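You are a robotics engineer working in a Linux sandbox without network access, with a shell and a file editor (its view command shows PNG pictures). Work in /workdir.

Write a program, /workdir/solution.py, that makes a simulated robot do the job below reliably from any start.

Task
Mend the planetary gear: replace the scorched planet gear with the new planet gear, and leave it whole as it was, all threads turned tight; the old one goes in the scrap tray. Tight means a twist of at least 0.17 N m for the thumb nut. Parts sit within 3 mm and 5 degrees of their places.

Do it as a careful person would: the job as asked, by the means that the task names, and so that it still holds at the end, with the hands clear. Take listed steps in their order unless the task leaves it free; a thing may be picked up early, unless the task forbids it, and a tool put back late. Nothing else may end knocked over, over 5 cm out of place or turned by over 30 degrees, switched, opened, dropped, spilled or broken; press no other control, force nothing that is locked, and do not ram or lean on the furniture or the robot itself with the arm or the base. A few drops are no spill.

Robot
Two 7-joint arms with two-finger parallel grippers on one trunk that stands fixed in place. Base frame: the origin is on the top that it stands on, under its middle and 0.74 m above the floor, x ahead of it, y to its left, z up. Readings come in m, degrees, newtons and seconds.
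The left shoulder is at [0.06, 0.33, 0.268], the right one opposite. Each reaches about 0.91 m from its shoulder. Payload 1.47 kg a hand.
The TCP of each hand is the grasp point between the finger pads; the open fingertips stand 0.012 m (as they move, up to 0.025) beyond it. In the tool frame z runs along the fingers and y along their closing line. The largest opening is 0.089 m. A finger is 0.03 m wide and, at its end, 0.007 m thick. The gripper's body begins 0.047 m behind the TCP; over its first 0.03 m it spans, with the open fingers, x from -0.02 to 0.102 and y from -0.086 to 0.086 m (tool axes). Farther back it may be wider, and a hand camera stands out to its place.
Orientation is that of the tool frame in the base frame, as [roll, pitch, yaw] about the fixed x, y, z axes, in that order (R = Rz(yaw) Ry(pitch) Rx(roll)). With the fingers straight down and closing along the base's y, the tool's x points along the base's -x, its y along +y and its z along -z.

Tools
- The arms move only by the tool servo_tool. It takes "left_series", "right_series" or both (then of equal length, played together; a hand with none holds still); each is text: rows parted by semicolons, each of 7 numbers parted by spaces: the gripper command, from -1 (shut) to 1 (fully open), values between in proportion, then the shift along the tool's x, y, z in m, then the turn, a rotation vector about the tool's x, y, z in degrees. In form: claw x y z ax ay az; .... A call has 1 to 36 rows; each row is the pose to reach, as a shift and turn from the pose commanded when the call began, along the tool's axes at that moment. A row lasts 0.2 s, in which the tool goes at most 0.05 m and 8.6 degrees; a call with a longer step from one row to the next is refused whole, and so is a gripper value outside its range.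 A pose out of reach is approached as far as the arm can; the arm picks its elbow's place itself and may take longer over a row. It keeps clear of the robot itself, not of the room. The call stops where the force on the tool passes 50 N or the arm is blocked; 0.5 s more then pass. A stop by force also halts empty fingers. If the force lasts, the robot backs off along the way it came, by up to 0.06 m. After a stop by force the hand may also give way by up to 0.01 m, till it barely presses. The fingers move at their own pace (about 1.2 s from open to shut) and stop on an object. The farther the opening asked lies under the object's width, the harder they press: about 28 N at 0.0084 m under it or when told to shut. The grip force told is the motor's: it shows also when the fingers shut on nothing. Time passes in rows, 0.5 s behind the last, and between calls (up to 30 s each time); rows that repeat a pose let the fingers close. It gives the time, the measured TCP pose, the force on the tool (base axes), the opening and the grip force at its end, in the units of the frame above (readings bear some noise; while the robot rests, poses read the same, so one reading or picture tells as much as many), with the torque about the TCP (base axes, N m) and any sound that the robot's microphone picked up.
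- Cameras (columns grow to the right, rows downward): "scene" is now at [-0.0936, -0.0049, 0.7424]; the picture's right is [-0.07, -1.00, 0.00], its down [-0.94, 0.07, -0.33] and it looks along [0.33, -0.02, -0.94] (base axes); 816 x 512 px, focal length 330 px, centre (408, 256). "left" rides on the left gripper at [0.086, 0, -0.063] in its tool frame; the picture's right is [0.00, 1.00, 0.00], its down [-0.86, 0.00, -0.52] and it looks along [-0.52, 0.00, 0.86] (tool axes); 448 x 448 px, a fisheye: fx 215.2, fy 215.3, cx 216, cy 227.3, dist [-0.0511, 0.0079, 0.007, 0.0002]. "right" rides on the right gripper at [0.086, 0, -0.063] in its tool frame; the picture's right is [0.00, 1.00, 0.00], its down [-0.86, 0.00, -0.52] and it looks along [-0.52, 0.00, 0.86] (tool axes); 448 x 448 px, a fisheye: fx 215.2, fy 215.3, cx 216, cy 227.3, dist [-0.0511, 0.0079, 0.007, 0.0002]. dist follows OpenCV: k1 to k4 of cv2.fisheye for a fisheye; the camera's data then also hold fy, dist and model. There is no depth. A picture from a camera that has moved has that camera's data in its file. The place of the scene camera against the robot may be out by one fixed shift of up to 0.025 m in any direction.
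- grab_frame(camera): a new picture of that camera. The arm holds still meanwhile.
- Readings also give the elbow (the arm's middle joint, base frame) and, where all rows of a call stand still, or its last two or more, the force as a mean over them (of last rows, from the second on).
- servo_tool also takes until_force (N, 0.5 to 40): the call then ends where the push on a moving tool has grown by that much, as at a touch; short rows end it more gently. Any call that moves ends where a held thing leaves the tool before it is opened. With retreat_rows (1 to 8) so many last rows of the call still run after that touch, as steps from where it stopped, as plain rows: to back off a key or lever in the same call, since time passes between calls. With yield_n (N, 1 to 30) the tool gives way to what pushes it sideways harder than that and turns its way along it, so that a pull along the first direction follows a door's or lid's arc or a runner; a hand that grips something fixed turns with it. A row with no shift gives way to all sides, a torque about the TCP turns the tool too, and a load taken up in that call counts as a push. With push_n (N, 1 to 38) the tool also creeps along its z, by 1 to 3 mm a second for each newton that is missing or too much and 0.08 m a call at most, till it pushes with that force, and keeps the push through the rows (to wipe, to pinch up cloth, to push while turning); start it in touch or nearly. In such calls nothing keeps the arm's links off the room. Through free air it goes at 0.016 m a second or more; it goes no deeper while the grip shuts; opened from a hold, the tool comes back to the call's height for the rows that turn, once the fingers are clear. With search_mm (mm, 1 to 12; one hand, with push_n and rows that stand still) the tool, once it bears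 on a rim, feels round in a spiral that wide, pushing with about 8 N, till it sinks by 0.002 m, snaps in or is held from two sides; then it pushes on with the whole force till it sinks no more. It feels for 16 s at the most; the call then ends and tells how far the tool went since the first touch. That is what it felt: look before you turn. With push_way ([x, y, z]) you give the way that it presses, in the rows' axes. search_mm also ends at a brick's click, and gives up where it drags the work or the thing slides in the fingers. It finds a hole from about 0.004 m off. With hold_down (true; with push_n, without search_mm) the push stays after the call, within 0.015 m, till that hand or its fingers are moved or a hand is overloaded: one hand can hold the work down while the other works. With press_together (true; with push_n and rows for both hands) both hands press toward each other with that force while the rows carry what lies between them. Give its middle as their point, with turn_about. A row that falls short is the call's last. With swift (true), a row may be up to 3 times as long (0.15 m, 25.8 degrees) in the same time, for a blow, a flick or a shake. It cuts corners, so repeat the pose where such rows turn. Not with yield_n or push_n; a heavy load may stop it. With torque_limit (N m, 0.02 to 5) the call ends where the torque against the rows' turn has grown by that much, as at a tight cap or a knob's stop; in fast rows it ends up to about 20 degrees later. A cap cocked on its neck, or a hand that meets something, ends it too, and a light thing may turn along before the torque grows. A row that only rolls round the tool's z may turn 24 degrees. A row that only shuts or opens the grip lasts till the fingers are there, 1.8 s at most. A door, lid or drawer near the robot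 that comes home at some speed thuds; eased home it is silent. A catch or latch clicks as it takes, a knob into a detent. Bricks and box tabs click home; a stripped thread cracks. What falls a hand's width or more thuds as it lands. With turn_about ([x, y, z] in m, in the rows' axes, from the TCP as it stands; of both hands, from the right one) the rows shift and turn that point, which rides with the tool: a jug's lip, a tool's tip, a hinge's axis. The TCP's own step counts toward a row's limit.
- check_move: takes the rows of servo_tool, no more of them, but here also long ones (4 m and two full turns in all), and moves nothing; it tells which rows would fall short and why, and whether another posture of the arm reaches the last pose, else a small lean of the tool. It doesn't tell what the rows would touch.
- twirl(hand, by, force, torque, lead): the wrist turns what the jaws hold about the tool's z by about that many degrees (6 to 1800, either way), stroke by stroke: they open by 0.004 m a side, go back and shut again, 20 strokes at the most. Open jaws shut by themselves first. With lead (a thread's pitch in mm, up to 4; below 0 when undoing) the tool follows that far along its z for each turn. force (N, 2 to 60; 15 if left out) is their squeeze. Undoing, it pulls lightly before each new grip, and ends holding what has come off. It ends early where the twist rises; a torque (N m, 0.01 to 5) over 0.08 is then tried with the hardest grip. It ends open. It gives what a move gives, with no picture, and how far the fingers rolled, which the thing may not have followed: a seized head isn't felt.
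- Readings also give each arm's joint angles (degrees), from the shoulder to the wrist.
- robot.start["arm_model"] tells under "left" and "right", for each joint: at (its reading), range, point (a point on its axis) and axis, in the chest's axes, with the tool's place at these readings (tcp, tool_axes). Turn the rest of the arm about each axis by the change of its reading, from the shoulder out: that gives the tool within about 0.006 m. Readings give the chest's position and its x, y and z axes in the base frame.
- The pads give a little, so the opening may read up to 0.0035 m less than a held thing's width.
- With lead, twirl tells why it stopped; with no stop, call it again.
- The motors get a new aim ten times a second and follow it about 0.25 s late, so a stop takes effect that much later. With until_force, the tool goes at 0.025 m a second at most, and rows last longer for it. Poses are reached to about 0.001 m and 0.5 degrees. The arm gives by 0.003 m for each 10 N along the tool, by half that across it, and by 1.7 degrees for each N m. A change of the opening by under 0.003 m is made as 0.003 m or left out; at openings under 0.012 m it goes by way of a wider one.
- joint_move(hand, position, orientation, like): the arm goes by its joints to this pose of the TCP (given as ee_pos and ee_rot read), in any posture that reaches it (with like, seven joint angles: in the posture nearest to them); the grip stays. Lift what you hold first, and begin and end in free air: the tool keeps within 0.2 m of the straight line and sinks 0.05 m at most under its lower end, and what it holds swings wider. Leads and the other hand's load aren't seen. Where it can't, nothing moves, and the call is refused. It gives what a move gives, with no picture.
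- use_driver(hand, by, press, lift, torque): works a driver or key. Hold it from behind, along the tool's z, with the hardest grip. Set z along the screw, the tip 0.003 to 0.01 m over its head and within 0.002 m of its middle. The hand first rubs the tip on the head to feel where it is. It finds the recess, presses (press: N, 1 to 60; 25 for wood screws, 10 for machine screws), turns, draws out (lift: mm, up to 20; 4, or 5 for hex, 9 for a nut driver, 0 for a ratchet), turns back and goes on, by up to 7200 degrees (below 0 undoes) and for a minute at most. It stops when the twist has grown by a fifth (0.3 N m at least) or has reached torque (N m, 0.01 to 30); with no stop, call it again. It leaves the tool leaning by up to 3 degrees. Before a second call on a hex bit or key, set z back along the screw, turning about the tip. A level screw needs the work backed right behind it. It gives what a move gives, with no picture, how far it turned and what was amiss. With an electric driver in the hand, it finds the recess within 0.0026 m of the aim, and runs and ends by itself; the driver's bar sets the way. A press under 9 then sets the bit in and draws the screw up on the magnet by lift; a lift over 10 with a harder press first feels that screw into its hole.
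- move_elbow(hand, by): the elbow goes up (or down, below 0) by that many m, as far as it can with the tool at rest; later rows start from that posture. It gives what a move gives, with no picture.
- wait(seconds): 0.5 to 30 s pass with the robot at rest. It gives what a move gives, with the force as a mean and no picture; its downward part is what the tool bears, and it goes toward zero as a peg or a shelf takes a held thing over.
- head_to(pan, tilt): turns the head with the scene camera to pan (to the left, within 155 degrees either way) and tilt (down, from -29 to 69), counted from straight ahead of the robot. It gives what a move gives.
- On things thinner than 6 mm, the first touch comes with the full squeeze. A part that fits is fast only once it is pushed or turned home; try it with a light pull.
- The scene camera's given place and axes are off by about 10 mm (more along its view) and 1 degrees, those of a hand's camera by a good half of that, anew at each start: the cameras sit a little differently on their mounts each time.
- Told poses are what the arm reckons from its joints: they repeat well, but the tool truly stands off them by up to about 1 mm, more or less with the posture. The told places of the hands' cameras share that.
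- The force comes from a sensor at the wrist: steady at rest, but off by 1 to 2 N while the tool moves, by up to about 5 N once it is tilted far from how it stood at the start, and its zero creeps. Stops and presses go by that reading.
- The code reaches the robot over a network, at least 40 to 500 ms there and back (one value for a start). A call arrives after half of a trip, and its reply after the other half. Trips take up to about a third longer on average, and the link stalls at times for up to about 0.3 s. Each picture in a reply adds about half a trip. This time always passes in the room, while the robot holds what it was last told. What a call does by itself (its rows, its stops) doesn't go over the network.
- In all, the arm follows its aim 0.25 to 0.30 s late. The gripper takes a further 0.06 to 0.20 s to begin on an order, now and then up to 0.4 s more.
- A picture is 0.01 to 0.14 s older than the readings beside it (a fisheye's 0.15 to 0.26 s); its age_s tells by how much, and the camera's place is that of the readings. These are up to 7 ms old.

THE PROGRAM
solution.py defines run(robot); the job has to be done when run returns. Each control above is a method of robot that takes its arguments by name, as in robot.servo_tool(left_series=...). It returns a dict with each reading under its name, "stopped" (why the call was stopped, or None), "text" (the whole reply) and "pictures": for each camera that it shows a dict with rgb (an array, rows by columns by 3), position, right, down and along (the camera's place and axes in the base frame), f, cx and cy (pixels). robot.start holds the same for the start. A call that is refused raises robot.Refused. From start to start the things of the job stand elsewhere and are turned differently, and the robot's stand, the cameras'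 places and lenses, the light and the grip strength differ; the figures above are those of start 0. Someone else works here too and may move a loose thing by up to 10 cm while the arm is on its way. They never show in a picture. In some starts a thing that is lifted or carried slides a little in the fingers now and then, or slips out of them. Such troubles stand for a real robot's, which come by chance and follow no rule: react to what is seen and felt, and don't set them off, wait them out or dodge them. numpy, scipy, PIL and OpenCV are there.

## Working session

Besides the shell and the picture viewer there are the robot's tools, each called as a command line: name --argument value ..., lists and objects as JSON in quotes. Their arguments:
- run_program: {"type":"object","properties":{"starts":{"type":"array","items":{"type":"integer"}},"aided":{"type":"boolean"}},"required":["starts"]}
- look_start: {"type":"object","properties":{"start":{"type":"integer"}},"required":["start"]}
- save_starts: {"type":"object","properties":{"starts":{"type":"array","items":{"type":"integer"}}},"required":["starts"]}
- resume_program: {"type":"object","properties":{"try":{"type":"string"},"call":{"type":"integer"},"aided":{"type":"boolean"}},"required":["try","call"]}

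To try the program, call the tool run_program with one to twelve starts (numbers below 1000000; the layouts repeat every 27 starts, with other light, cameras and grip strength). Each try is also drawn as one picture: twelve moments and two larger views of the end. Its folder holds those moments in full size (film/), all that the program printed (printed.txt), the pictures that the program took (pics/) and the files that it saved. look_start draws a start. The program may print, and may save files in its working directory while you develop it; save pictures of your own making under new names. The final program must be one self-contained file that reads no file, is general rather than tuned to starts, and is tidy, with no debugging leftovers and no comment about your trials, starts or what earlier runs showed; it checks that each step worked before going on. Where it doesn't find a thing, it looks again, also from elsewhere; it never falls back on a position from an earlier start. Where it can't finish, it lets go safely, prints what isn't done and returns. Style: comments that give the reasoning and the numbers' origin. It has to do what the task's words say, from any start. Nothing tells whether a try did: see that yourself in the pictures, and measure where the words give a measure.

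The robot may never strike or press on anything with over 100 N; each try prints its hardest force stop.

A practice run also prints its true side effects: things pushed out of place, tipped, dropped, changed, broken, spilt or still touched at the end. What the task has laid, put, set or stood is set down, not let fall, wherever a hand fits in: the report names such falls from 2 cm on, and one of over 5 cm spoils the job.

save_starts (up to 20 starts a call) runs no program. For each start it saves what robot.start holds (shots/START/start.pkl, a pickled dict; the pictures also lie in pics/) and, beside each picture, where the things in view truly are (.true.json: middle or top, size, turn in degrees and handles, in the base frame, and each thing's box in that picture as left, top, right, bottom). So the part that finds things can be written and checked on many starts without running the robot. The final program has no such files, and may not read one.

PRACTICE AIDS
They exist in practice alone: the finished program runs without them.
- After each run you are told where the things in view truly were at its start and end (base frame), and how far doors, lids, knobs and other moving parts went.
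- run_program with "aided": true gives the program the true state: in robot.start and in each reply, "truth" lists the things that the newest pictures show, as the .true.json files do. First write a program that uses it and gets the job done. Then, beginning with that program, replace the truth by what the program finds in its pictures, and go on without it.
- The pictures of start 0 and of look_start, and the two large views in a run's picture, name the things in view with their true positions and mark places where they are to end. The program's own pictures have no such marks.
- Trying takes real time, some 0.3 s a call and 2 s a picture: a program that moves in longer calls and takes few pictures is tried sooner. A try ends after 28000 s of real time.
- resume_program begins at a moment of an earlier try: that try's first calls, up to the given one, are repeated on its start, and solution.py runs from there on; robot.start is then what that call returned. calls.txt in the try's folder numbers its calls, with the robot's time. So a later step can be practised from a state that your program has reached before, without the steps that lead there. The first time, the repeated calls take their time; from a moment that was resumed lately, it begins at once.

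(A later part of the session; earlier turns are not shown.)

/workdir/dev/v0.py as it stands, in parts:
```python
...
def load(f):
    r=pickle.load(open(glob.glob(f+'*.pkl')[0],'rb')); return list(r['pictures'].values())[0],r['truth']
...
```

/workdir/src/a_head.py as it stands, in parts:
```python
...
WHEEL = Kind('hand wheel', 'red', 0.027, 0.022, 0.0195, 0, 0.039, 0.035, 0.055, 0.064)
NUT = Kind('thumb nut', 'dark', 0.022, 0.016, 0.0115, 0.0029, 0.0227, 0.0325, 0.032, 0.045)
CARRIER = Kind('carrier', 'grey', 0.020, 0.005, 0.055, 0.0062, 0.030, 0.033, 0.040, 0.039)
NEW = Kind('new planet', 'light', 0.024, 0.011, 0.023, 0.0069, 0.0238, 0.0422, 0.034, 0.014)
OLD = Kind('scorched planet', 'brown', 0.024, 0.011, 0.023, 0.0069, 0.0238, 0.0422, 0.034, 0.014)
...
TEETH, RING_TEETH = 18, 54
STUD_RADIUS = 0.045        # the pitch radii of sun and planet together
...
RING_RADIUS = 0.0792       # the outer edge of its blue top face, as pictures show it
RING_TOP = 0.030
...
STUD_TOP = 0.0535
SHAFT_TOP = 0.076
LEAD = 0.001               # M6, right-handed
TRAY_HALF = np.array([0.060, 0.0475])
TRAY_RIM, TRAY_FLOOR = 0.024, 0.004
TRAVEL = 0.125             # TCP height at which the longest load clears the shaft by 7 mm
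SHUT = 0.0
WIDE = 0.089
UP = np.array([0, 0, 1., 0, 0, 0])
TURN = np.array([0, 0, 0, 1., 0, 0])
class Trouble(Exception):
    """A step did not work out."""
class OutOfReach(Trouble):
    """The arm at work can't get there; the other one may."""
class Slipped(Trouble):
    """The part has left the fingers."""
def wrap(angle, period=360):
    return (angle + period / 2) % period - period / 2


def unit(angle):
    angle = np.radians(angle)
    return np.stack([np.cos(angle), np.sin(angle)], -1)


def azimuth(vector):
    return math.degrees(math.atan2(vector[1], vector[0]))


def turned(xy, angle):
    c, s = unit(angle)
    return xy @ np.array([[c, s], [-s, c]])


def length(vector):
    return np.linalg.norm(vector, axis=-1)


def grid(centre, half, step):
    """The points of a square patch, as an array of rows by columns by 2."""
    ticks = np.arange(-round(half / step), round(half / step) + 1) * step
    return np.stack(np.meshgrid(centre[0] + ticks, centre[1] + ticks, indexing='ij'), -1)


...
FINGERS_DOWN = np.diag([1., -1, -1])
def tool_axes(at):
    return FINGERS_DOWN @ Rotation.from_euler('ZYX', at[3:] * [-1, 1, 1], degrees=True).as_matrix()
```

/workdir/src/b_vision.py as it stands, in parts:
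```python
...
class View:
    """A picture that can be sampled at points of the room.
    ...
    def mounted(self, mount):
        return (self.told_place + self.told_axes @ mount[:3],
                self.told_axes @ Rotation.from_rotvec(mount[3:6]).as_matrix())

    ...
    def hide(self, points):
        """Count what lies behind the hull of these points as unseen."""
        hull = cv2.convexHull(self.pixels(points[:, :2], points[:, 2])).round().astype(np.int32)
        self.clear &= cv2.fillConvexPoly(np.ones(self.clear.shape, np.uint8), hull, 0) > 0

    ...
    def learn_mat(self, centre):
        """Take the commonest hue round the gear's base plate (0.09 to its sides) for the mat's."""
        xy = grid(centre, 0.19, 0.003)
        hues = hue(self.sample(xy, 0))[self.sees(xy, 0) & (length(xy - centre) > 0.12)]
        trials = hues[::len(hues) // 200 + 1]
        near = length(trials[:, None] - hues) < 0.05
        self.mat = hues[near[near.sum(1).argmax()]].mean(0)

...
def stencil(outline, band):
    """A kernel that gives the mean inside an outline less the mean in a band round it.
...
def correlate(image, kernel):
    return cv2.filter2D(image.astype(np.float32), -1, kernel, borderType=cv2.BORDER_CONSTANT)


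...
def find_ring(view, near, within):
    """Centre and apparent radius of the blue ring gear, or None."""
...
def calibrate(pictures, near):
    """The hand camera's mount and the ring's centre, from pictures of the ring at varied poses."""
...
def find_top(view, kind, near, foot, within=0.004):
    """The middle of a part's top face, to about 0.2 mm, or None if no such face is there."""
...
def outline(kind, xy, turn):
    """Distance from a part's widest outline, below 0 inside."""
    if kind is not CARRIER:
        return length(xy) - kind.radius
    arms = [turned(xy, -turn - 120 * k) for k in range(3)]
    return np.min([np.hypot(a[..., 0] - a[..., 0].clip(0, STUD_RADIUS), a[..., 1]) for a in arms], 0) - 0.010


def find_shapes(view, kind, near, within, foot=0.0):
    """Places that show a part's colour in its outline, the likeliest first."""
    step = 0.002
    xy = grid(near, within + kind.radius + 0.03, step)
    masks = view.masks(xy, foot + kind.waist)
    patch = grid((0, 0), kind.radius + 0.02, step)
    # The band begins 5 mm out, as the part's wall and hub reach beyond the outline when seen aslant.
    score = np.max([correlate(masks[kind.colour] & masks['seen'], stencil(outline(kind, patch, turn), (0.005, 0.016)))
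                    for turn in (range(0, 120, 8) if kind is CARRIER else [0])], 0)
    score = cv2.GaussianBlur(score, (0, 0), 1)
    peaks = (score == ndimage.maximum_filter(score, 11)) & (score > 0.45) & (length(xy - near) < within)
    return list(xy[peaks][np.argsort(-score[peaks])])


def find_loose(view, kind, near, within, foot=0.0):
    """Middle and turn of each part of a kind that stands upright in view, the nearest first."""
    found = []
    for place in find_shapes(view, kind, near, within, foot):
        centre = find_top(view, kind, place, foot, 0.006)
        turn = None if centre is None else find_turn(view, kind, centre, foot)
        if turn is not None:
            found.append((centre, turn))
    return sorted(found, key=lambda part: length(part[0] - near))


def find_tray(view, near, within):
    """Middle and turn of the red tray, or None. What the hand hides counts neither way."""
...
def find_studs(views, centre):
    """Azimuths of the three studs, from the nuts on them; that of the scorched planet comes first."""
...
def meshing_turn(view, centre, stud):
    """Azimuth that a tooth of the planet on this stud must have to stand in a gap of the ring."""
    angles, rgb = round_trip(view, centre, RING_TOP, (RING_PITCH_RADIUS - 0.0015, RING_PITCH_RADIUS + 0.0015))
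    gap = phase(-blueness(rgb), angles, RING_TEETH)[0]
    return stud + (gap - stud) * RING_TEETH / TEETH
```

```bash
cd /workdir; python - <<'E'
s=open('src/b_vision.py').read()
old=s[s.index("    # The band begins 5 mm out"):s.index("def find_loose")]
new='''    # The band begins 5 mm out, as the part's wall and hub reach beyond the outline when seen aslant.
    score = np.max([correlate(masks[kind.colour] & masks['seen'], stencil(outline(kind, patch, turn), (0.005, 0.016)))
                    for turn in (range(0, 120, 8) if kind is CARRIER else [0])], 0)
    score = cv2.GaussianBlur(score, (0, 0), 1)
    # Mat all round tells a part from a picture of one in the leaflet.
    band = (length(patch) > kind.radius + 0.005) & (length(patch) < kind.radius + 0.02)
    on_mat = correlate(masks['mat'], (band / band.sum()).astype(np.float32))
    peaks = ((score == ndimage.maximum_filter(score, 11)) & (score > 0.45) & (on_mat > 0.3)
             & (length(xy - near) < within))
    return list(xy[peaks][np.argsort(-(score + on_mat)[peaks])])


'''
open('src/b_vision.py','w').write(s.replace(old,new))
E
cat > src/c_arm.py <<'E'
# ---------------------------------------------------------------------------------- moving

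def line(start, goal, step=0.04, turn=8.0):
    """Poses from start to goal, within the servo's 0.05 m and 8.6 degrees a row."""
    way = goal - start
    count = max(1, math.ceil(length(way[:3]) / step), math.ceil(length(way[3:]) / turn))
    return [start + way * k / count for k in range(1, count + 1)]


def roll(start, by):
    """Poses of a pure roll, which may go 24 degrees a row."""
    return line(start, start + TURN * by, turn=23.9)


class Arm:
    """One arm. Rows count from the pose last commanded, so that pose is kept in `aim`."""

    def __init__(self, robot, hand):
        self.robot, self.hand = robot, hand
        self.side = 1 if hand == 'left' else -1
        self.base = np.array([0.06, 0.33 * self.side])
        self.reply = robot.start
        self.opening = WIDE
        self.mount, self.mat, self.centre = np.zeros(6), None, None
        self.aim, self.samples = self.pose(), 1

    def read(self, name):
        return np.array(self.reply[f'{self.hand}_{name}'], float)

    def pose(self):
        place = self.read('ee_pos')
        axes = Rotation.from_euler('xyz', self.read('ee_rot'), degrees=True).as_matrix()
        yaw, pitch, lean = Rotation.from_matrix(FINGERS_DOWN @ axes).as_euler('ZYX', degrees=True) * [-1, 1, 1]
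        # The wrist joint tells in which full turn the yaw lies.
        about = azimuth(place[:2] - self.base) + self.side * self.read('joint angles')[6]
        return np.array([*place, about + wrap(yaw - about), pitch, lean])

    def series(self, rows):
        axes, texts = tool_axes(self.aim), []
        for opening, at in rows:
            turn = Rotation.from_matrix(axes.T @ tool_axes(at)).as_rotvec(degrees=True)
            numbers = (2 * opening / WIDE - 1, *((at[:3] - self.aim[:3]) @ axes), *turn)
            texts.append(' '.join(f'{n:.5f}' for n in numbers))
        return {f'{self.hand}_series': '; '.join(texts)}

    def play(self, rows, **options):
        """Run (opening, pose) rows; returns why they were stopped, if they were."""
        self.reply = self.robot.servo_tool(**self.series(rows), **options)
        self.opening, goal = rows[-1]
        stopped = self.reply['stopped']
        if stopped or 'push_n' in options or length(self.pose()[:3] - goal[:3]) > 0.005:
            self.aim, self.samples = self.pose(), 1
        else:
            self.aim = goal.copy()
            # Friction leaves each pose up to 0.6 mm off its aim, to either side, so the
            # unloaded poses' running mean is the best guess of what the servo is aiming at.
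            if length(self.read('ft_force')) < 1.5:
                self.samples = min(self.samples + 1, 8)
                self.aim += (self.pose() - goal) / self.samples
        return stopped

    def follow(self, path, opening=None):
        """Go through free air; a move may fall short without a word, so its end is checked."""
        opening = self.opening if opening is None else opening
        for first in range(0, len(path), 20):
            rows = [(opening, at) for at in path[first:first + 20]]
            stopped = self.play(rows)
            miss = self.pose() - rows[-1][1]
            if stopped and self.opening == SHUT and self.read('finger_gap') < 0.015:
                raise Slipped(stopped)
            if stopped or length(miss[:3]) > 0.005 or length(miss[3:]) > 3:
                raise Trouble(stopped or 'the arm fell short of its aim')

    def go(self, goal, step=0.04, opening=None):
        self.follow(line(self.aim, goal, step), opening)

    def rise(self, z, step=0.04):
        self.go(self.aim + UP * (z - self.aim[2]), step)

    def fingers(self, opening):
        self.play([(opening, self.aim)])
        return float(self.read('finger_gap'))

    def touch(self, z, force, step=0.003):
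        """Go straight down until the push is `force`, to z at most; returns the height reached."""
        path = line(self.aim, self.aim + UP * (z - self.aim[2]), step)
        self.play([(self.opening, at) for at in path], until_force=force)
        return self.pose()[2]

    def settle(self, goal):
        """Come down onto goal to 0.25 mm. Friction swallows small moves, but its error repeats."""
        aim = goal.copy()
        for _ in range(4):
            self.follow(line(self.aim, aim + UP * 0.008, 0.02) + line(aim + UP * 0.008, aim, 0.004) + [aim])
            miss = goal[:2] - self.pose()[:2]
            if length(miss) < 0.00025:
                break
            aim = self.aim.copy()
            aim[:2] += 0.8 * miss

    def can(self, path):
        rows = [(self.opening, at) for at in path[::-(len(path) // 36 + 1)][::-1]]
        return bool(self.robot.check_move(**self.series(rows)).get('every row is in reach'))

    def route(self, goal, hub):
        """A way to goal at travel height, if need be round the robot's own body by way of hub."""
        start, end = (pose(at, max(at[2], TRAVEL), at[3]) for at in (self.aim, goal))
        for via in ([], [pose(hub, TRAVEL, 0)]):
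            stops = [self.aim, start, *via, end, goal + UP * (end[2] - goal[2]), goal]
            path = [at for a, b in zip(stops, stops[1:]) if not np.allclose(a, b) for at in line(a, b)]
            if not path or self.can(path):
                return path
        return None

    def swing(self, goal):
        """Go by the joints, high above the bench, into the plain elbow-up posture."""
        heading = azimuth(goal[:2] - self.base)
        self.reply = self.robot.joint_move(
            hand=self.hand, position=goal[:3].tolist(), orientation=[180, 0, float(wrap(goal[3]))],
            like=[-self.side * heading, -25, 0, 115, 0, 80, self.side * (goal[3] - heading)])
        self.aim, self.samples = goal.copy(), 4
        if length(self.pose()[:3] - goal[:3]) > 0.01:
            self.aim = self.pose()
            raise Trouble(f'the {self.hand} arm did not swing round')

    def lift_clear(self):
        """Joint moves may sink by 0.05 m, and the leaflet's stand is 0.265 m high."""
        if self.aim[2] < 0.35:
            self.play([(self.opening, at) for at in line(self.aim, pose(self.aim, 0.37, self.aim[3]))])

    def stand_by(self):
        """Out to the arm's own side, clear of the bench and of the scene camera's view."""
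        self.lift_clear()
        self.swing(pose(self.base + 0.58 * unit(75 * self.side), 0.38, -75 * self.side))

    def look(self):
        """A picture at rest: it is up to 0.26 s old, and the arm creeps for 0.5 s after a move."""
        self.reply = self.robot.wait(seconds=0.6)
        view = View(self.robot.grab_frame(camera=self.hand)['pictures'][self.hand], self.mount, self.mat)
        at, half = self.pose(), self.read('finger_gap') / 2
        for side in (-1, 1):
            finger = [(x, side * y, z) for x in (-0.02, 0.02) for z, spread in ((0.027, 0.012), (-0.04, 0.05))
                      for y in (half - 0.002, half + spread)]
            view.hide(at[:3] + np.array(finger) @ tool_axes(at).T)
        view.clear[310:] = False  # rows that the gripper's knuckles and body fill
        return view


class Bench:
    """Where the mat is free, on a grid of 4 mm."""
    STEP = 0.004

    def __init__(self, centre):
        self.centre = centre
        self.xy = grid(centre, 0.48, self.STEP)
        self.free = np.zeros(self.xy.shape[:2], bool)
        self.tray = np.zeros_like(self.free)

    def add(self, view, shift=0.0):
        """Things can hide mat from a camera but never feign it, so mat seen once is free."""
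        masks = view.masks(self.xy + shift, 0)
        self.free |= ndimage.binary_opening(masks['mat'])
        self.tray |= masks['red']

    def renew(self, view, near):
        """Take over what a fresh picture shows near the hand."""
        masks = view.masks(self.xy, 0)
        fresh = masks['seen'] & (length(self.xy - near) < 0.11)
        self.free[fresh] = ~ndimage.binary_opening(~masks['mat'])[fresh]
        self.tray[fresh] = masks['red'][fresh]

    def mark(self, xy, radius, free):
        self.free[length(self.xy - xy) < radius] = free

    def room(self):
        return ndimage.distance_transform_edt(self.free) * self.STEP

    def lookup(self, values, xy):
        cells = np.round((xy - self.xy[0, 0]) / self.STEP).astype(int).clip(0, len(values) - 1)
        return values[cells[..., 0], cells[..., 1]]

    def heights(self):
        """How high things may stand. What is wide and unknown may be the leaflet's stand,
        which rises by 1.4 for each 1 of depth; loose parts are 0.027 high at most."""
        depth = ndimage.distance_transform_edt(~self.free) * self.STEP
        height = np.where(self.free, 0, np.maximum(1.4 * depth, WHEEL.height))
        out = length(self.xy - self.centre)
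        height[self.tray & ~self.free] = TRAY_RIM
        height[out < RING_RADIUS] = RING_TOP
        height[out < STUD_RADIUS + NUT.radius] = SHAFT_TOP
        return height

    def crowding(self, poses, kind):
        """For each pose, how far the open hand may reach into things, with 0.01 m to spare."""
        body = [(x, y, -0.047) for x in np.linspace(-0.03, 0.11, 8) for y in np.linspace(-0.086, 0.086, 9)]
        fingers = [(x, side * (kind.opening / 2 + out), z) for x in (-0.02, 0, 0.02) for side in (-1, 1)
                   for out, z in ((0.014, 0.025), (0.035, -0.005))]
        height, depths = self.heights(), []
        for at in poses:
            points = at[:3] + np.array(body + fingers) @ tool_axes(at).T
            there = self.lookup(height, points[:, :2])
            counts = (there > 0) & (length(points[:, :2] - at[:2]) > kind.radius + 0.012)
            depths.append(np.max((there + 0.01 - points[:, 2])[counts], initial=0))
        return np.array(depths)


E
cat > src/d_job.py <<'E'
# ---------------------------------------------------------------------------------- the job

@dataclass
class Part:
    kind: Kind
    stud: float = None        # azimuth of its stud; None for the parts on the sun's shaft
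    place: np.ndarray = None  # where it was last seen on the mat; None while it is in the gear
    turn: float = 0.0         # azimuth of a tooth or arm; for the wheel, its turn since it came off


@dataclass
class Hold:
    """How a part sits in the fingers."""
    part: Part
    hang: float          # its foot below the TCP
    offset: np.ndarray   # its middle from the TCP, in the axes of a tool at yaw 0
    turn: float          # its turn against the tool's yaw

    def tool_pose(self, xy, foot, yaw):
        return pose(xy - turned(self.offset, yaw), foot + self.hang, yaw)


# Tool yaws that keep the camera off the robot's mast.
YAWS = np.array([0, 22, -22, 44, -44, 66, -66, 86, -86])
# Where to try next when a part bears on a rim: rings of 0.7, 1.4 and 2.1 mm round the aim.
PROBES = [np.zeros(2)] * 2 + [0.0007 * ring * unit(60 * k / ring) for ring in (1, 2, 3) for k in range(6 * ring)]
STROKE = 143


class Job:
    def __init__(self, robot):
        self.robot = robot
        self.arms = [Arm(robot, 'left'), Arm(robot, 'right')]
        self.arm = self.bench = self.hold = self.studs = self.tray = None
        self.parts = []

    # ------------------------------------------------------------ getting to know the bench

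    def survey(self):
        for arm in self.arms:
            arm.stand_by()
        for pan, tilt in ((0, 69), (0, 50), (40, 60), (-40, 60)):
            self.robot.head_to(pan=pan, tilt=tilt)
            self.robot.wait(seconds=0.5)
            scene = View(self.robot.grab_frame(camera='scene')['pictures']['scene'])
            if ring := find_ring(scene, np.array([0.25, 0]), 0.4):
                break
        else:
            raise Trouble('the planetary gear is not to be seen')
        centre = ring[0]
        scene.learn_mat(centre)
        spares, tray = find_shapes(scene, NEW, centre, 0.45), find_tray(scene, centre, 0.45)
        # An arm can't work close to its own base, so the one across from the spare gear begins.
        far_side = spares[0] if spares else tray[0] if tray else centre
        views = self.bring_in(self.arms[int(far_side[1] > centre[1])], centre)

        # The scene camera is out by up to 0.035 m; the ring shows by how much.
        shift = centre - self.arm.centre
        self.bench = Bench(self.arm.centre)
        self.bench.add(scene, shift)
        for view in views:
            self.bench.add(view)
        self.studs = find_studs(views, self.arm.centre)
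        self.tray = tray[0] - shift if tray else self.arm.centre
        self.wheel, self.carrier = Part(WHEEL), Part(CARRIER)
        self.nuts = [Part(NUT, stud) for stud in self.studs]
        self.old = Part(OLD, self.studs[0])
        self.new = Part(NEW, self.studs[0], spares[0] - shift if spares else self.arm.centre)
        self.parts = [self.wheel, *self.nuts, self.carrier, self.old, self.new]

    def bring_in(self, arm, centre):
        """Put an arm to work. The first time, calibrate its camera and return the views taken."""
        if self.arm not in (None, arm):
            self.arm.stand_by()
        self.arm = arm
        arm.lift_clear()
        arm.swing(pose(centre + [0.05, 0], 0.36, 0))
        arm.go(pose(centre, 0.22, 0), opening=WIDE)
        if arm.centre is not None:
            return []
        views = [arm.look()]
        ring = find_ring(views[0], centre, 0.09)
        if ring is None:
            raise Trouble('the hand camera does not see the ring gear')
        # Rolls show where the tool's axis lies, shifts give the scale and the camera's own roll.
        for shift, z, yaw in (((0, 0), 0.135, 0), ((0, -0.04), 0.135, -65), ((0.04, 0), 0.135, -65),
                              ((0, 0.04), 0.135, -65), ((0, 0.04), 0.135, 0), ((0, 0.04), 0.135, 65),
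                              ((0.04, 0), 0.135, 65), ((0, -0.04), 0.135, 65), ((0, -0.04), 0.135, 0),
                              ((0, 0), 0.112, 0)):
            path = line(arm.aim, pose(ring[0] + shift, z, yaw))
            if arm.can(path):
                arm.follow(path)
                views.append(arm.look())
        arm.rise(TRAVEL)
        arm.mount, arm.centre = calibrate([view.picture for view in views], ring[0])
        for view in views:
            view.place, view.axes = view.mounted(arm.mount)
        views[0].learn_mat(arm.centre)
        arm.mat = views[0].mat
        for view in views:
            view.mat = arm.mat
        return views

    def seat(self, part):
        return self.arm.centre + (0 if part.stud is None else STUD_RADIUS * unit(part.stud))

    # ------------------------------------------------------------ getting about

    def first_reachable(self, poses, tries=12):
        for at in poses[:tries]:
            if self.arm.route(at, self.arm.centre) is not None:
                return at
        raise OutOfReach('no way leads there')

    def ranked(self, poses, kind):
        """The roomiest poses first, and among equals those with the least yaw."""
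        cost = self.bench.crowding(poses, kind) + [abs(at[3]) * 2e-5 for at in poses]
        return [poses[k] for k in np.argsort(cost, kind='stable')]

    def travel(self, goal, opening=None):
        path = self.arm.route(goal, self.arm.centre)
        if path is None:
            raise OutOfReach('no way leads there')
        self.arm.follow(path, opening)

    def above(self, at):
        self.travel(at + UP * (TRAVEL - at[2]))

    def symmetric_yaw(self, xy, z, turn, period):
        """A reachable pose at xy whose yaw is `turn` or the like of it."""
        yaws = sorted(wrap(turn + np.arange(0, 360, period)), key=abs)
        return self.first_reachable([pose(xy, z, yaw) for yaw in yaws if abs(yaw) < 90.5])

    # ------------------------------------------------------------ finding and taking

    def sight(self, view, part, within):
        """The part's middle and turn in this view; nuts known to be others are passed over."""
        others = [p.place for p in self.parts if p is not part and p.kind is part.kind and p.place is not None]
        found = [(centre, turn) for centre, turn in find_loose(view, part.kind, part.place, within)
                 if all(length(centre - other) > 0.01 for other in others)]
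        return found[0] if found else None

    def search(self, find):
        """Look all round from above until find(view) gives something."""
        centre = self.arm.centre
        for z, shift, yaw in [(z, shift, yaw) for z, shift in ((0.2, 0.05), (0.16, 0.11), (0.3, 0.05))
                              for yaw in (0, 45, 85, -45, -85)]:
            path = self.arm.route(pose(centre + shift * unit(yaw), z, yaw), centre)
            if path is not None:
                self.arm.follow(path, WIDE if self.hold is None else None)
                if found := find(self.arm.look()):
                    return found
        return None

    def stand_over(self, part):
        """Bring the open hand 0.04 m over a loose part and measure it there; returns the grip pose."""
        arm, kind, over = self.arm, part.kind, None
        for _ in range(8):
            if over is None:
                over = self.first_reachable(self.ranked([pose(part.place, kind.hang, yaw) for yaw in YAWS], kind))
                self.travel(pose(over, TRAVEL, over[3]), WIDE)
            view = arm.look()
            self.bench.renew(view, arm.aim[:2])
            found = self.sight(view, part, 0.13)
            if found is None:
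                found, over = self.search(lambda view: self.sight(view, part, 0.35)), None
                if found is None:
                    raise Trouble(f'the {kind.name} is not to be seen')
            if length(found[0] - part.place) > 0.012:
                self.bench.mark(part.place, kind.radius, True)
                over = None
            part.place = found[0]
            if kind is not WHEEL:
                part.turn = found[1]
            if over is not None:
                over = pose(part.place, kind.hang, over[3])
                if arm.aim[2] < over[2] + 0.045:
                    return over
                arm.go(over + UP * 0.04, opening=kind.opening + 0.02)
        raise Trouble(f'the {kind.name} does not stay in its place')

    def grasp(self, part, at):
        """Go down round the part from straight above, and shut the fingers."""
        arm, kind = self.arm, part.kind
        arm.go(at + UP * (arm.aim[2] - at[2]), opening=kind.opening)
        arm.rise(min(arm.aim[2], at[2] + 0.02))
        if arm.touch(at[2], 4, 0.005) > at[2] + 0.002:
            raise Trouble(f'the fingers landed on something by the {kind.name}')
        at = arm.pose()
        if abs(arm.fingers(SHUT) - kind.width) > 0.003:
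            raise Trouble(f'the fingers did not close on the {kind.name}')
        return at

    def inspect(self, part, hang):
        """The middle of the part in the hand, from the TCP; None if its top is not where it belongs."""
        view, at = self.arm.look(), self.arm.pose()
        self.view = view
        if abs(self.arm.read('finger_gap') - part.kind.width) > 0.006:
            raise Slipped(f'the {part.kind.name} has left the fingers')
        top = find_top(view, part.kind, at[:2], at[2] - hang)
        return None if top is None else turned(top - at[:2], -at[3])

    def pick_up(self, part):
        arm, kind = self.arm, part.kind
        over = self.stand_over(part)
        if kind is CARRIER:
            # With one arm toward the camera, the carrier goes back at a yaw that is in reach.
            over = self.symmetric_yaw(part.place, kind.hang, part.turn, 120) if False else over
        at = self.grasp(part, over)
        expected = turned(part.place - at[:2], -at[3])
        self.hold = Hold(part, at[2], expected * [1, 0], part.turn - at[3])
        seen = self.inspect(part, at[2])
        note('picked', kind.name, 'expected', expected, 'seen', seen)
        self.bench.mark(part.place, kind.radius + 0.006, True)
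        if seen is not None:
            self.hold.offset = seen
        arm.rise(at[2] + 0.01, 0.005)

    def take_off(self, part):
        """Lift a part out of the gear."""
        arm, kind, seat = self.arm, part.kind, self.seat(part)
        z = kind.seat + kind.hang
        if kind is NUT:
            at = pose(seat, z, -STROKE / 2)
        elif kind is OLD:
            # The fingers close along the ring, where there is room for them.
            at = self.symmetric_yaw(seat, z, part.stud, 180)
        else:
            at = self.symmetric_yaw(seat, z, self.studs[0], 120) if kind is CARRIER else pose(seat, z, 0)
        self.travel(pose(at, TRAVEL, at[3]), kind.opening)
        arm.settle(at + UP * 0.02)
        at = self.grasp(part, pose(arm.aim, z, arm.aim[3]))
        hang = at[2] - kind.seat
        seen = self.inspect(part, hang)
        note('gripped', kind.name, 'expected', turned(seat - at[:2], -at[3]), 'seen', seen, 'F', arm.read('ft_force'))
        part.turn = self.studs[0] if kind is CARRIER else 0
        self.hold = Hold(part, hang, np.zeros(2) if seen is None else seen, part.turn - at[3])
        if kind is NUT:
            self.unscrew()
        arm.rise(arm.aim[2] + 0.02, 0.004)
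        arm.rise(TRAVEL, 0.01)
        note('lifted', kind.name, self.inspect(part, hang))

    def unscrew(self):
        """Turn the nut off stroke by stroke. After each, a pull of 3 mm (9 N) tells if it is free."""
        arm = self.arm
        start, rows = arm.aim.copy(), []
        for stroke in range(24):
            begin = start + UP * LEAD * stroke * STROKE / 360
            end = begin + TURN * STROKE
            rows += [(SHUT, at) for at in [begin, *roll(begin, STROKE), end + UP * 0.003, end + UP * 0.003]]
            if stopped := arm.play(rows):
                raise Trouble(stopped)
            if arm.read('ft_force')[2] > -2.5:
                return
            end = end + UP * LEAD * STROKE / 360
            rows = [(SHUT, end)] + [(NUT.opening, at) for at in [end, *roll(end, -STROKE)]]
        raise Trouble('a thumb nut does not come off')

    # ------------------------------------------------------------ putting down

    def free_spots(self, kind):
        """Spots on the mat with room for the part and the fingers, the nearest to the gear first."""
        bench, xy = self.bench, self.bench.xy
        spare = bench.room() - max(kind.radius, kind.opening / 2 + 0.014)
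        # An upright hand needs 0.2 m from the arms' bases and 0.12 m from the mast.
        fits = (spare > 0.006) & (length(xy) > 0.12) & (xy[..., 0] > 0.05)
        for arm in self.arms:
            fits &= length(xy - arm.base) > (0.21 if arm is self.arm else 0.19)
        cost = np.where(fits, length(xy - self.arm.centre) - 3 * np.minimum(spare, 0.022), np.inf)
        while np.isfinite(cost.min()):
            spot = xy.reshape(-1, 2)[cost.argmin()]
            cost[length(xy - spot) < 0.025] = np.inf
            yield spot

    def set_down(self, at):
        """Lower the part until the bench bears it, let go and draw back."""
        arm, kind = self.arm, self.hold.part.kind
        arm.go(at + UP * 0.012, 0.02)
        arm.touch(at[2] - 0.004, 2, 0.002)
        end = arm.pose()
        note('set down', kind.name, end[2] - at[2], arm.reply['stopped'])
        arm.fingers(kind.opening + 0.006)
        self.hold = None
        arm.rise(end[2] + 0.04, 0.02)
        return end

    def park(self):
        """Stand the part in the hand on a free spot of the mat."""
        hold, arm = self.hold, self.arm
        part, kind = hold.part, hold.part.kind
        for spot, _ in zip(self.free_spots(kind), range(25)):
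            poses = self.ranked([hold.tool_pose(spot, 0, yaw) for yaw in YAWS], kind)
            poses = [at for at, depth in zip(poses, self.bench.crowding(poses, kind)) if depth < 0.008]
            try:
                at = self.first_reachable(poses, 4)
            except OutOfReach:
                continue
            self.above(at)
            view = arm.look()
            self.hide_load(view)
            self.bench.renew(view, spot)
            if self.bench.lookup(self.bench.room(), spot) > kind.radius + 0.004:
                break
        else:
            raise Trouble(f'there is no room to put the {kind.name} down')
        note('over spot', kind.name, spot, at[3], self.inspect(part, hold.hang))
        end = self.set_down(at)
        part.place, part.turn = end[:2] + turned(hold.offset, end[3]), end[3] + hold.turn
        self.bench.mark(part.place, kind.radius, False)
        note('parked', self.sight(arm.look(), part, 0.03), part.place, part.turn)

    def hide_load(self, view):
        hold, at = self.hold, self.arm.pose()
        kind, foot = hold.part.kind, at[2] - hold.hang
        rim = at[:2] + turned(hold.offset, at[3]) + (kind.radius + 0.005) * unit(np.arange(0, 360, 20))
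        view.hide(np.array([(*xy, z) for xy in rim for z in (foot, foot + kind.height)]))

    def tray_poses(self, centre, turn):
        """Ways to hold the old planet on the tray's floor, upright if that can be reached.

        Close to an arm's base the hand must lean away from it; the planet then stands on its rim.
        """
        hold, poses, costs = self.hold, [], []
        base = min((arm.base for arm in self.arms), key=lambda base: length(centre - base))
        play = TRAY_HALF - 0.003 - 0.025 - 0.008  # less the wall, the planet and a margin
        away = turned(centre - base, -turn)
        for share in (0, 1):
            spot = centre + turned(share * play * np.clip(2 * away / length(away), -1, 1), turn)
            for tilt in (0, 12, 24, 34):
                for yaw in YAWS:
                    at = pose(spot, 0, yaw, *(tilt * unit(azimuth(base - centre) - yaw)))
                    at[:3] -= tool_axes(at) @ [hold.offset[0], -hold.offset[1], hold.hang]
                    at[2] += TRAY_FLOOR + 0.025 * math.sin(math.radians(tilt))
                    poses.append(at)
                    costs.append(tilt * 3e-4 + share * 2e-3 + abs(yaw) * 2e-5)
        costs = costs + np.maximum(self.bench.crowding(poses, OLD) - 0.012, 0)
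        return [poses[k] for k in np.argsort(costs)]

    def scrap(self):
        """Lay the old planet in the tray."""
        arm = self.arm

        def sight_tray(view, within):
            self.hide_load(view)
            return find_tray(view, self.tray, within)

        tray, at = (self.tray, 0), None
        for _ in range(6):
            if at is None:
                at = self.first_reachable(self.tray_poses(*tray), 72)
                self.above(at)
            found = sight_tray(arm.look(), 0.13)
            if found is None:
                found, at = self.search(lambda view: sight_tray(view, 0.4)), None
                if found is None:
                    raise Trouble('the scrap tray is not to be seen')
            note('tray', tray, found, at)
            if at is not None and length(found[0] - tray[0]) < 0.005 and abs(wrap(found[1] - tray[1], 180)) < 9:
                break
            tray, self.tray, at = found, found[0], None
        else:
            raise Trouble('the scrap tray does not stay in its place')
        self.set_down(at)
        arm.rise(TRAVEL)
        arm.look()

    # ------------------------------------------------------------ putting together

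    def hover(self, yaw, foot):
        """Hold the part over its seat, and see how it sits in the fingers by now."""
        hold = self.hold
        self.above(hold.tool_pose(self.seat(hold.part), foot, yaw))
        seen = self.inspect(hold.part, hold.hang)
        note('hover', hold.part.kind.name, hold.offset, seen)
        if seen is not None:
            hold.offset = seen

    def probe(self, yaw, rim, inside, force):
        """Find the hole: set the part down, a little aside each time, until its foot passes below
        `inside`. It is lifted off the rim between tries, as dragging would tilt it in the fingers."""
        arm, hold = self.arm, self.hold
        for aside in PROBES:
            arm.settle(hold.tool_pose(self.seat(hold.part) + aside, rim + 0.003, yaw))
            before = arm.pose()
            foot = arm.touch(hold.hang + inside - 0.004, force, 0.002) - hold.hang
            note('probe', hold.part.kind.name, aside, 'miss', before[:2] - hold.tool_pose(self.seat(hold.part) + aside, 0, yaw)[:2],
                 'then', arm.pose()[:2] - before[:2], 'foot', foot, 'F', arm.read('ft_force'))
            if foot < inside:
                return
            arm.rise(hold.hang + rim + 0.004, 0.01)
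        raise Trouble(f'the {hold.part.kind.name} does not find its place')

    def wiggle_home(self, swings):
        """Lower the part on its pin. Where teeth or studs bear it, rock it until it drops in."""
        arm, hold = self.arm, self.hold
        seat = hold.part.kind.seat
        for swing in (0, *swings):
            if swing:
                turns = swing * np.array([1, 2, 3, 2, 1, 0, -1, -2, -3, -2, -1, 0]) / 3
                arm.play([(SHUT, arm.aim + TURN * by) for by in turns], push_n=3)
            foot = arm.touch(hold.hang + seat - 0.003, 4) - hold.hang
            note('home', hold.part.kind.name, swing, foot - seat, 'F', arm.read('ft_force'))
            if foot < seat + 0.0015:
                return
        raise Trouble(f'the {hold.part.kind.name} does not go home')

    def let_go(self):
        part = self.hold.part
        self.arm.fingers(part.kind.opening)
        self.hold, part.place = None, None
        self.arm.rise(TRAVEL, 0.02)
        top = find_top(self.arm.look(), part.kind, self.seat(part), part.kind.seat)
        note('fitted', part.kind.name, None if top is None else top - self.seat(part))

    def fit_planet(self):
        hold, stud = self.hold, self.hold.part.stud
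        yaw = self.symmetric_yaw(self.seat(hold.part), NEW.seat + hold.hang, stud, 180)[3]
        self.hover(yaw, NEW.seat)
        yaw += wrap(meshing_turn(self.view, self.arm.centre, stud) - hold.turn - yaw, 360 / TEETH)
        # The bronze bush, 0.038 high, is the tight place; the other gears' teeth come 8 mm lower.
        self.probe(yaw, 0.038, 0.033, 3)
        self.wiggle_home((5, 10, 10))
        self.let_go()

    def fit_carrier(self):
        hold = self.hold
        yaw = self.symmetric_yaw(self.arm.centre, CARRIER.seat + hold.hang, self.studs[0] - hold.turn, 120)[3]
        self.hover(yaw, CARRIER.seat)
        self.probe(yaw, SHAFT_TOP, SHAFT_TOP - 0.006, 3)
        self.arm.rise(hold.hang + STUD_TOP + 0.003, 0.005)
        self.wiggle_home((2, 4, 7))
        self.let_go()

    def fit_wheel(self):
        arm, hold = self.arm, self.hold
        yaw = float(np.clip(wrap(-hold.turn), -86, 86))
        self.hover(yaw, WHEEL.seat)
        self.probe(yaw, SHAFT_TOP, SHAFT_TOP - 0.003, 4)
        foot = arm.touch(hold.hang + WHEEL.seat - 0.008, 15, 0.002) - hold.hang
        note('wheel', foot - WHEEL.seat, arm.read('ft_force'))
        self.let_go()

    def fit_nut(self):
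        arm, hold = self.arm, self.hold
        self.hover(STROKE / 2, NUT.seat)
        self.probe(STROKE / 2, STUD_TOP, STUD_TOP - 0.0017, 3)
        start, rows = arm.aim - UP * 0.001, []
        for stroke in range(24):
            begin = start - UP * LEAD * stroke * STROKE / 360
            begin[2] = max(begin[2], NUT.seat + hold.hang - 0.0005)
            end = begin - TURN * STROKE
            rows += [(SHUT, at) for at in [begin, *roll(begin, -STROKE)]]
            if stroke == 3:
                rows += [(SHUT, end + UP * 0.004)] * 2
            arm.play(rows)
            note('screw', stroke, arm.pose()[2] - hold.hang, 'F', arm.read('ft_force'), 'T', float(arm.read('torque')[2]), arm.reply['stopped'])
            rows = [(SHUT, end)] + [(NUT.opening, at) for at in [end, *roll(end, STROKE)]]
            if arm.read('torque')[2] > 0.1:
                break
        arm.play(rows)
        arm.fingers(SHUT)
        for _ in range(8):
            arm.play([(SHUT, at) for at in line(arm.aim, arm.aim - TURN * 12, turn=6)])
            note('tighten', float(arm.read('torque')[2]))
        self.let_go()

    # ------------------------------------------------------------ the whole

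    def work(self):
        self.survey()
        for part in (self.wheel, *self.nuts, self.carrier):
            self.take_off(part)
            self.park()
        self.take_off(self.old)
        self.scrap()
        self.pick_up(self.new)
        self.fit_planet()
        self.pick_up(self.carrier)
        self.fit_carrier()
        for nut in self.nuts:
            self.pick_up(nut)
            self.fit_nut()
        self.pick_up(self.wheel)
        self.fit_wheel()
        self.arm.stand_by()


def run(robot):
    Job(robot).work()
E
cat > src/z_dev.py <<'E'


# ======== development recorder (not part of the final program)
import pickle, traceback
_LOG = open('log.txt', 'w', buffering=1)
_STATE = {'t': 0, 'n': 0, 'pic': 0}


def _fmt(v):
    if isinstance(v, np.ndarray):
        return '[' + ' '.join('%.4f' % x if abs(x) < 0.5 else '%.1f' % x for x in v.ravel()) + ']'
    if isinstance(v, (np.floating, float)):
        return '%.4f' % v
    if isinstance(v, (tuple, list)):
        return '(' + ', '.join(_fmt(x) for x in v) + ')'
    return str(v)[:160]


def note(*a):
    print('%4.0fs c%d p%d' % (_STATE['t'], _STATE['n'], _STATE['pic']), *map(_fmt, a), file=_LOG)


class _Recorder:
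    def __init__(self, robot):
        self._robot, self.start, self.Refused = robot, robot.start, robot.Refused
        self._file = open('record.pkl', 'wb')
        pickle.dump(('start', {}, dict(robot.start)), self._file)

    def __getattr__(self, name):
        def call(**kw):
            _STATE['n'] += 1
            try:
                r = getattr(self._robot, name)(**kw)
            except self._robot.Refused as e:
                note('REFUSED', name, str(e))
                pickle.dump((name, kw, str(e)), self._file)
                raise
            _STATE['t'] = r.get('t', _STATE['t'])
            _STATE['pic'] += name == 'grab_frame'
            pickle.dump((name, kw, dict(r)), self._file)
            self._file.flush()
            st = r.get('stopped')
            if st and 'until_force' not in kw:
                note('STOPPED', name, st)
            sound = [l for l in r['text'].split('\n') if 'sound' in l.lower() or 'hear' in l.lower()]
            if sound:
                note('SOUND', sound)
            return r
        return call


_run = run


def run(robot):
    try:
        _run(_Recorder(robot))
        note('END')
    except Exception as e:
        note('CRASH', repr(e))
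        traceback.print_exc(file=_LOG)
        print('CRASH', repr(e)[:200])
E
cat > build.sh <<'E'
cat src/a_head.py src/b_vision.py src/c_arm.py src/d_job.py > main.py
cat main.py src/z_dev.py > solution.py
python -c "import ast;ast.parse(open('solution.py').read())"
E
sh build.sh; grep -h -A3 'check_move' runs/013_start19/solution.py | head; python - <<'E'
import pickle
r=pickle.load(open('/workdir/runs/013_start19/reach.pkl','rb')); print(list(r.values())[:3])
E
```

```text
                try: r=robot.check_move(**A.text(path))['text']
                except robot.Refused as e: r='refused '+str(e)
                res[round(x,2),round(y,2),yaw]=r
    pickle.dump(res,open('reach.pkl','wb'))
['left hand would fall short: row 1, 2, 3, 4 (row 1: the arm would meet the other arm; short by 0.111 m and 51.0 degrees; another posture of the arm reaches the last pose)', 'left hand would fall short: row 1, 2, 3, 4 (row 1: the arm would meet the other arm; short by 0.092 m and 29.0 degrees; another posture of the arm reaches the last pose)', 'left hand would fall short: row 1, 2, 3 (row 1: the arm would meet the other arm; short by 0.052 m and 8.0 degrees; another posture of the arm reaches the last pose)']
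```

```bash
cd /workdir; python - <<'E'
import pickle
r=pickle.load(open('/workdir/runs/013_start19/reach.pkl','rb')); print([v for v in r.values() if 'every' in v][:2])
E
sed -i "s/return bool(self.robot.check_move(\*\*self.series(rows)).get('every row is in reach'))/return 'every row is in reach' in self.robot.check_move(**self.series(rows))['text']/" src/c_arm.py; sh build.sh; grep -n "in reach" solution.py
```

```text
['every row is in reach', 'every row is in reach']
536:        return 'every row is in reach' in self.robot.check_move(**self.series(rows))['text']
846:            # With one arm toward the camera, the carrier goes back at a yaw that is in reach.
```

run_program --starts '[19,6,1,17]' --aided true

```text
start 19: the program ran to its end; ended at 905 s after 514 calls; force stops 0; side effects: none; picture: runs/016_start19/film.png
truly, at the start (base frame, m): ring gear middle [0.155, 0.035, 0.022], turned 0.0 degrees; planet gear middle [0.2, 0.035, 0.026], turned 10.0 degrees; planet gear middle [0.133, 0.074, 0.026], turned 130.0 degrees; planet gear middle [0.221, -0.125, 0.012], turned -88.0 degrees; sun gear middle [0.155, 0.035, 0.045], turned 0.0 degrees; planet carrier middle [0.166, 0.035, 0.049], turned -90.0 degrees; thumb nut middle [0.2, 0.035, 0.056], turned -90.0 degrees; thumb nut middle [0.133, 0.074, 0.056], turned -90.0 degrees; thumb nut middle [0.132, -0.004, 0.056], turned -90.0 degrees; hand wheel middle [0.155, 0.035, 0.078], turned 0.0 degrees; scorched planet gear middle [0.132, -0.004, 0.026], turned -110.0 degrees; scrap top [0.04, -0.17, 0.004], turned -65.0 degrees; leaflet middle [0.454, 0.001, 0.133], turned -104.0 degrees
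truly, at the end (base frame, m): ring gear middle [0.155, 0.035, 0.022], turned 0.0 degrees; planet gear middle [0.2, 0.035, 0.026], turned 10.0 degrees; planet gear middle [0.133, 0.074, 0.026], turned 130.0 degrees; planet gear middle [0.133, -0.004, 0.026], turned -30.0 degrees; sun gear middle [0.155, 0.035, 0.045], turned 1.0 degrees; planet carrier middle [0.167, 0.035, 0.049], turned -90.0 degrees; thumb nut middle [0.2, 0.035, 0.056], turned 2.0 degrees; thumb nut middle [0.133, 0.074, 0.056], turned 6.0 degrees; thumb nut middle [0.132, -0.004, 0.056], turned 5.0 degrees; hand wheel middle [0.155, 0.035, 0.078], turned 0.0 degrees; scorched planet gear middle [0.04, -0.168, 0.016], turned -169.0 degrees; scrap top [0.04, -0.17, 0.004], turned -65.0 degrees; leaflet middle [0.418, -0.935, 0.133], turned -90.0 degrees; vacuum gauge middle [0.21, -0.81, 0.018], turned -90.0 degrees; brass thumb nut middle [0.18, 0.865, 0.007], turned -90.0 degrees; spacer middle [0.105, 0.79, 0.027], turned -90.0 degrees

start 6: the program ran to its end; ended at 914 s after 518 calls; force stops 0; side effects: none; picture: runs/016_start6/film.png
truly, at the start (base frame, m): ring gear middle [0.145, -0.035, 0.022], turned -180.0 degrees; planet gear middle [0.1, -0.035, 0.026], turned -170.0 degrees; planet gear middle [0.168, -0.074, 0.026], turned -50.0 degrees; planet gear middle [0.123, 0.099, 0.012], turned -75.0 degrees; sun gear middle [0.145, -0.035, 0.045], turned -180.0 degrees; planet carrier middle [0.134, -0.035, 0.049], turned 90.0 degrees; thumb nut middle [0.1, -0.035, 0.056], turned 90.0 degrees; thumb nut middle [0.167, -0.074, 0.056], turned 90.0 degrees; thumb nut middle [0.168, 0.004, 0.056], turned 90.0 degrees; hand wheel middle [0.145, -0.035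, 0.078], turned -180.0 degrees; scorched planet gear middle [0.167, 0.004, 0.026], turned 70.0 degrees; scrap top [0.22, 0.24, 0.004], turned 90.0 degrees; scrap tray middle [0.22, 0.24, 0.012], turned 90.0 degrees
truly, at the end (base frame, m): ring gear middle [0.145, -0.035, 0.022], turned 180.0 degrees; planet gear middle [0.1, -0.035, 0.026], turned -170.0 degrees; planet gear middle [0.167, -0.074, 0.026], turned -50.0 degrees; planet gear middle [0.168, 0.004, 0.026], turned -10.0 degrees; sun gear middle [0.145, -0.035, 0.045], turned 180.0 degrees; planet carrier middle [0.134, -0.035, 0.049], turned 90.0 degrees; thumb nut middle [0.1, -0.035, 0.056], turned 178.0 degrees; thumb nut middle [0.167, -0.074, 0.056], turned -179.0 degrees; thumb nut middle [0.167, 0.004, 0.056], turned 169.0 degrees; hand wheel middle [0.145, -0.035, 0.079], turned -174.0 degrees; scorched planet gear middle [0.224, 0.24, 0.016], turned 10.0 degrees; scrap top [0.22, 0.24, 0.004], turned 90.0 degrees; wheel middle [0.206, -0.86, 0.025], turned 180.0 degrees; spacer middle [0.195, -0.79, 0.027], turned 90.0 degrees; wheel chock middle [0.205, -0.86, 0.004], turned 90.0 degrees; gear motor middle [0.285, -0.857, 0.01], turned -90.0 degrees

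start 1: the program ran to its end; ended at 505 s after 404 calls; force stops 0; side effects: pg worn is still touched; picture: runs/016_start1/film.png
truly, at the start (base frame, m): ring gear middle [0.145, 0.065, 0.022], turned -180.0 degrees; planet gear middle [0.1, 0.065, 0.026], turned -170.0 degrees; planet gear middle [0.168, 0.026, 0.026], turned -50.0 degrees; planet gear middle [0.2, 0.224, 0.012], turned -124.0 degrees; sun gear middle [0.145, 0.065, 0.045], turned -180.0 degrees; planet carrier middle [0.134, 0.065, 0.049], turned 90.0 degrees; thumb nut middle [0.1, 0.065, 0.056], turned 90.0 degrees; thumb nut middle [0.167, 0.026, 0.056], turned 90.0 degrees; thumb nut middle [0.168, 0.104, 0.056], turned 90.0 degrees; hand wheel middle [0.145, 0.065, 0.078], turned -180.0 degrees; scorched planet gear middle [0.167, 0.104, 0.026], turned 70.0 degrees; scrap top [0.22, 0.34, 0.004], turned 90.0 degrees; scrap tray middle [0.22, 0.34, 0.012], turned 90.0 degrees
truly, at the end (base frame, m): ring gear middle [0.145, 0.065, 0.022], turned -180.0 degrees; planet gear middle [0.1, 0.065, 0.026], turned -170.0 degrees; planet gear middle [0.167, 0.026, 0.026], turned -50.0 degrees; bronze bush middle [0.168, 0.104, 0.026], turned 91.0 degrees; planet gear middle [0.2, 0.224, 0.012], turned -124.0 degrees; sun gear middle [0.145, 0.065, 0.045], turned 179.0 degrees; planet carrier middle [0.231, -0.113, 0.01], turned 149.0 degrees; thumb nut middle [0.284, 0.004, 0.011], turned 153.0 degrees; thumb nut middle [0.285, 0.131, 0.011], turned 161.0 degrees; thumb nut middle [0.284, 0.063, 0.011], turned 165.0 degrees; hand wheel middle [0.145, -0.086, 0.014], turned 180.0 degrees; scorched planet gear middle [0.168, 0.103, 0.095], turned 71.0 degrees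; scrap top [0.22, 0.34, 0.004], turned 90.0 degrees; scrap tray middle [0.22, 0.34, 0.012], turned 90.0 degrees; leaflet middle [-0.176, 0.101, 0.133], turned 96.0 degrees; gripper plate middle [0.185, 0.84, 0.024], turned 94.0 degrees
CRASH OutOfReach('no way leads there')

start 17: the program ran to its end; ended at 986 s after 519 calls; force stops 0; side effects: none; picture: runs/016_start17/film.png
truly, at the start (base frame, m): ring gear middle [0.155, 0.035, 0.022], turned 0.0 degrees; planet gear middle [0.2, 0.035, 0.026], turned 10.0 degrees; planet gear middle [0.133, 0.074, 0.026], turned 130.0 degrees; planet gear middle [0.149, -0.116, 0.012], turned 21.0 degrees; sun gear middle [0.155, 0.035, 0.045], turned 0.0 degrees; planet carrier middle [0.166, 0.035, 0.049], turned -90.0 degrees; thumb nut middle [0.2, 0.035, 0.056], turned -90.0 degrees; thumb nut middle [0.133, 0.074, 0.056], turned -90.0 degrees; thumb nut middle [0.132, -0.004, 0.056], turned -90.0 degrees; hand wheel middle [0.155, 0.035, 0.078], turned 0.0 degrees; scorched planet gear middle [0.132, -0.004, 0.026], turned -110.0 degrees; scrap top [0.042, -0.148, 0.004], turned 97.0 degrees; leaflet middle [0.445, 0.158, 0.133], turned -71.0 degrees
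truly, at the end (base frame, m): ring gear middle [0.155, 0.035, 0.022], turned 0.0 degrees; planet gear middle [0.2, 0.035, 0.026], turned 10.0 degrees; planet gear middle [0.133, 0.074, 0.026], turned 130.0 degrees; planet gear middle [0.133, -0.004, 0.026], turned 90.0 degrees; sun gear middle [0.155, 0.035, 0.045], turned 1.0 degrees; planet carrier middle [0.166, 0.035, 0.049], turned -90.0 degrees; thumb nut middle [0.2, 0.035, 0.056], turned 3.0 degrees; thumb nut middle [0.133, 0.074, 0.056], turned 3.0 degrees; thumb nut middle [0.132, -0.004, 0.056], turned -18.0 degrees; hand wheel middle [0.155, 0.034, 0.079], turned 2.0 degrees; scorched planet gear middle [0.046, -0.147, 0.016], turned -169.0 degrees; scrap top [0.042, -0.148, 0.004], turned 97.0 degrees; leaflet middle [0.418, -0.935, 0.133], turned -90.0 degrees; vacuum gauge middle [0.21, -0.81, 0.018], turned -90.0 degrees; wheel middle [0.095, 0.86, 0.025], turned 0.0 degrees; spacer middle [0.105, 0.79, 0.027], turned -90.0 degrees
```

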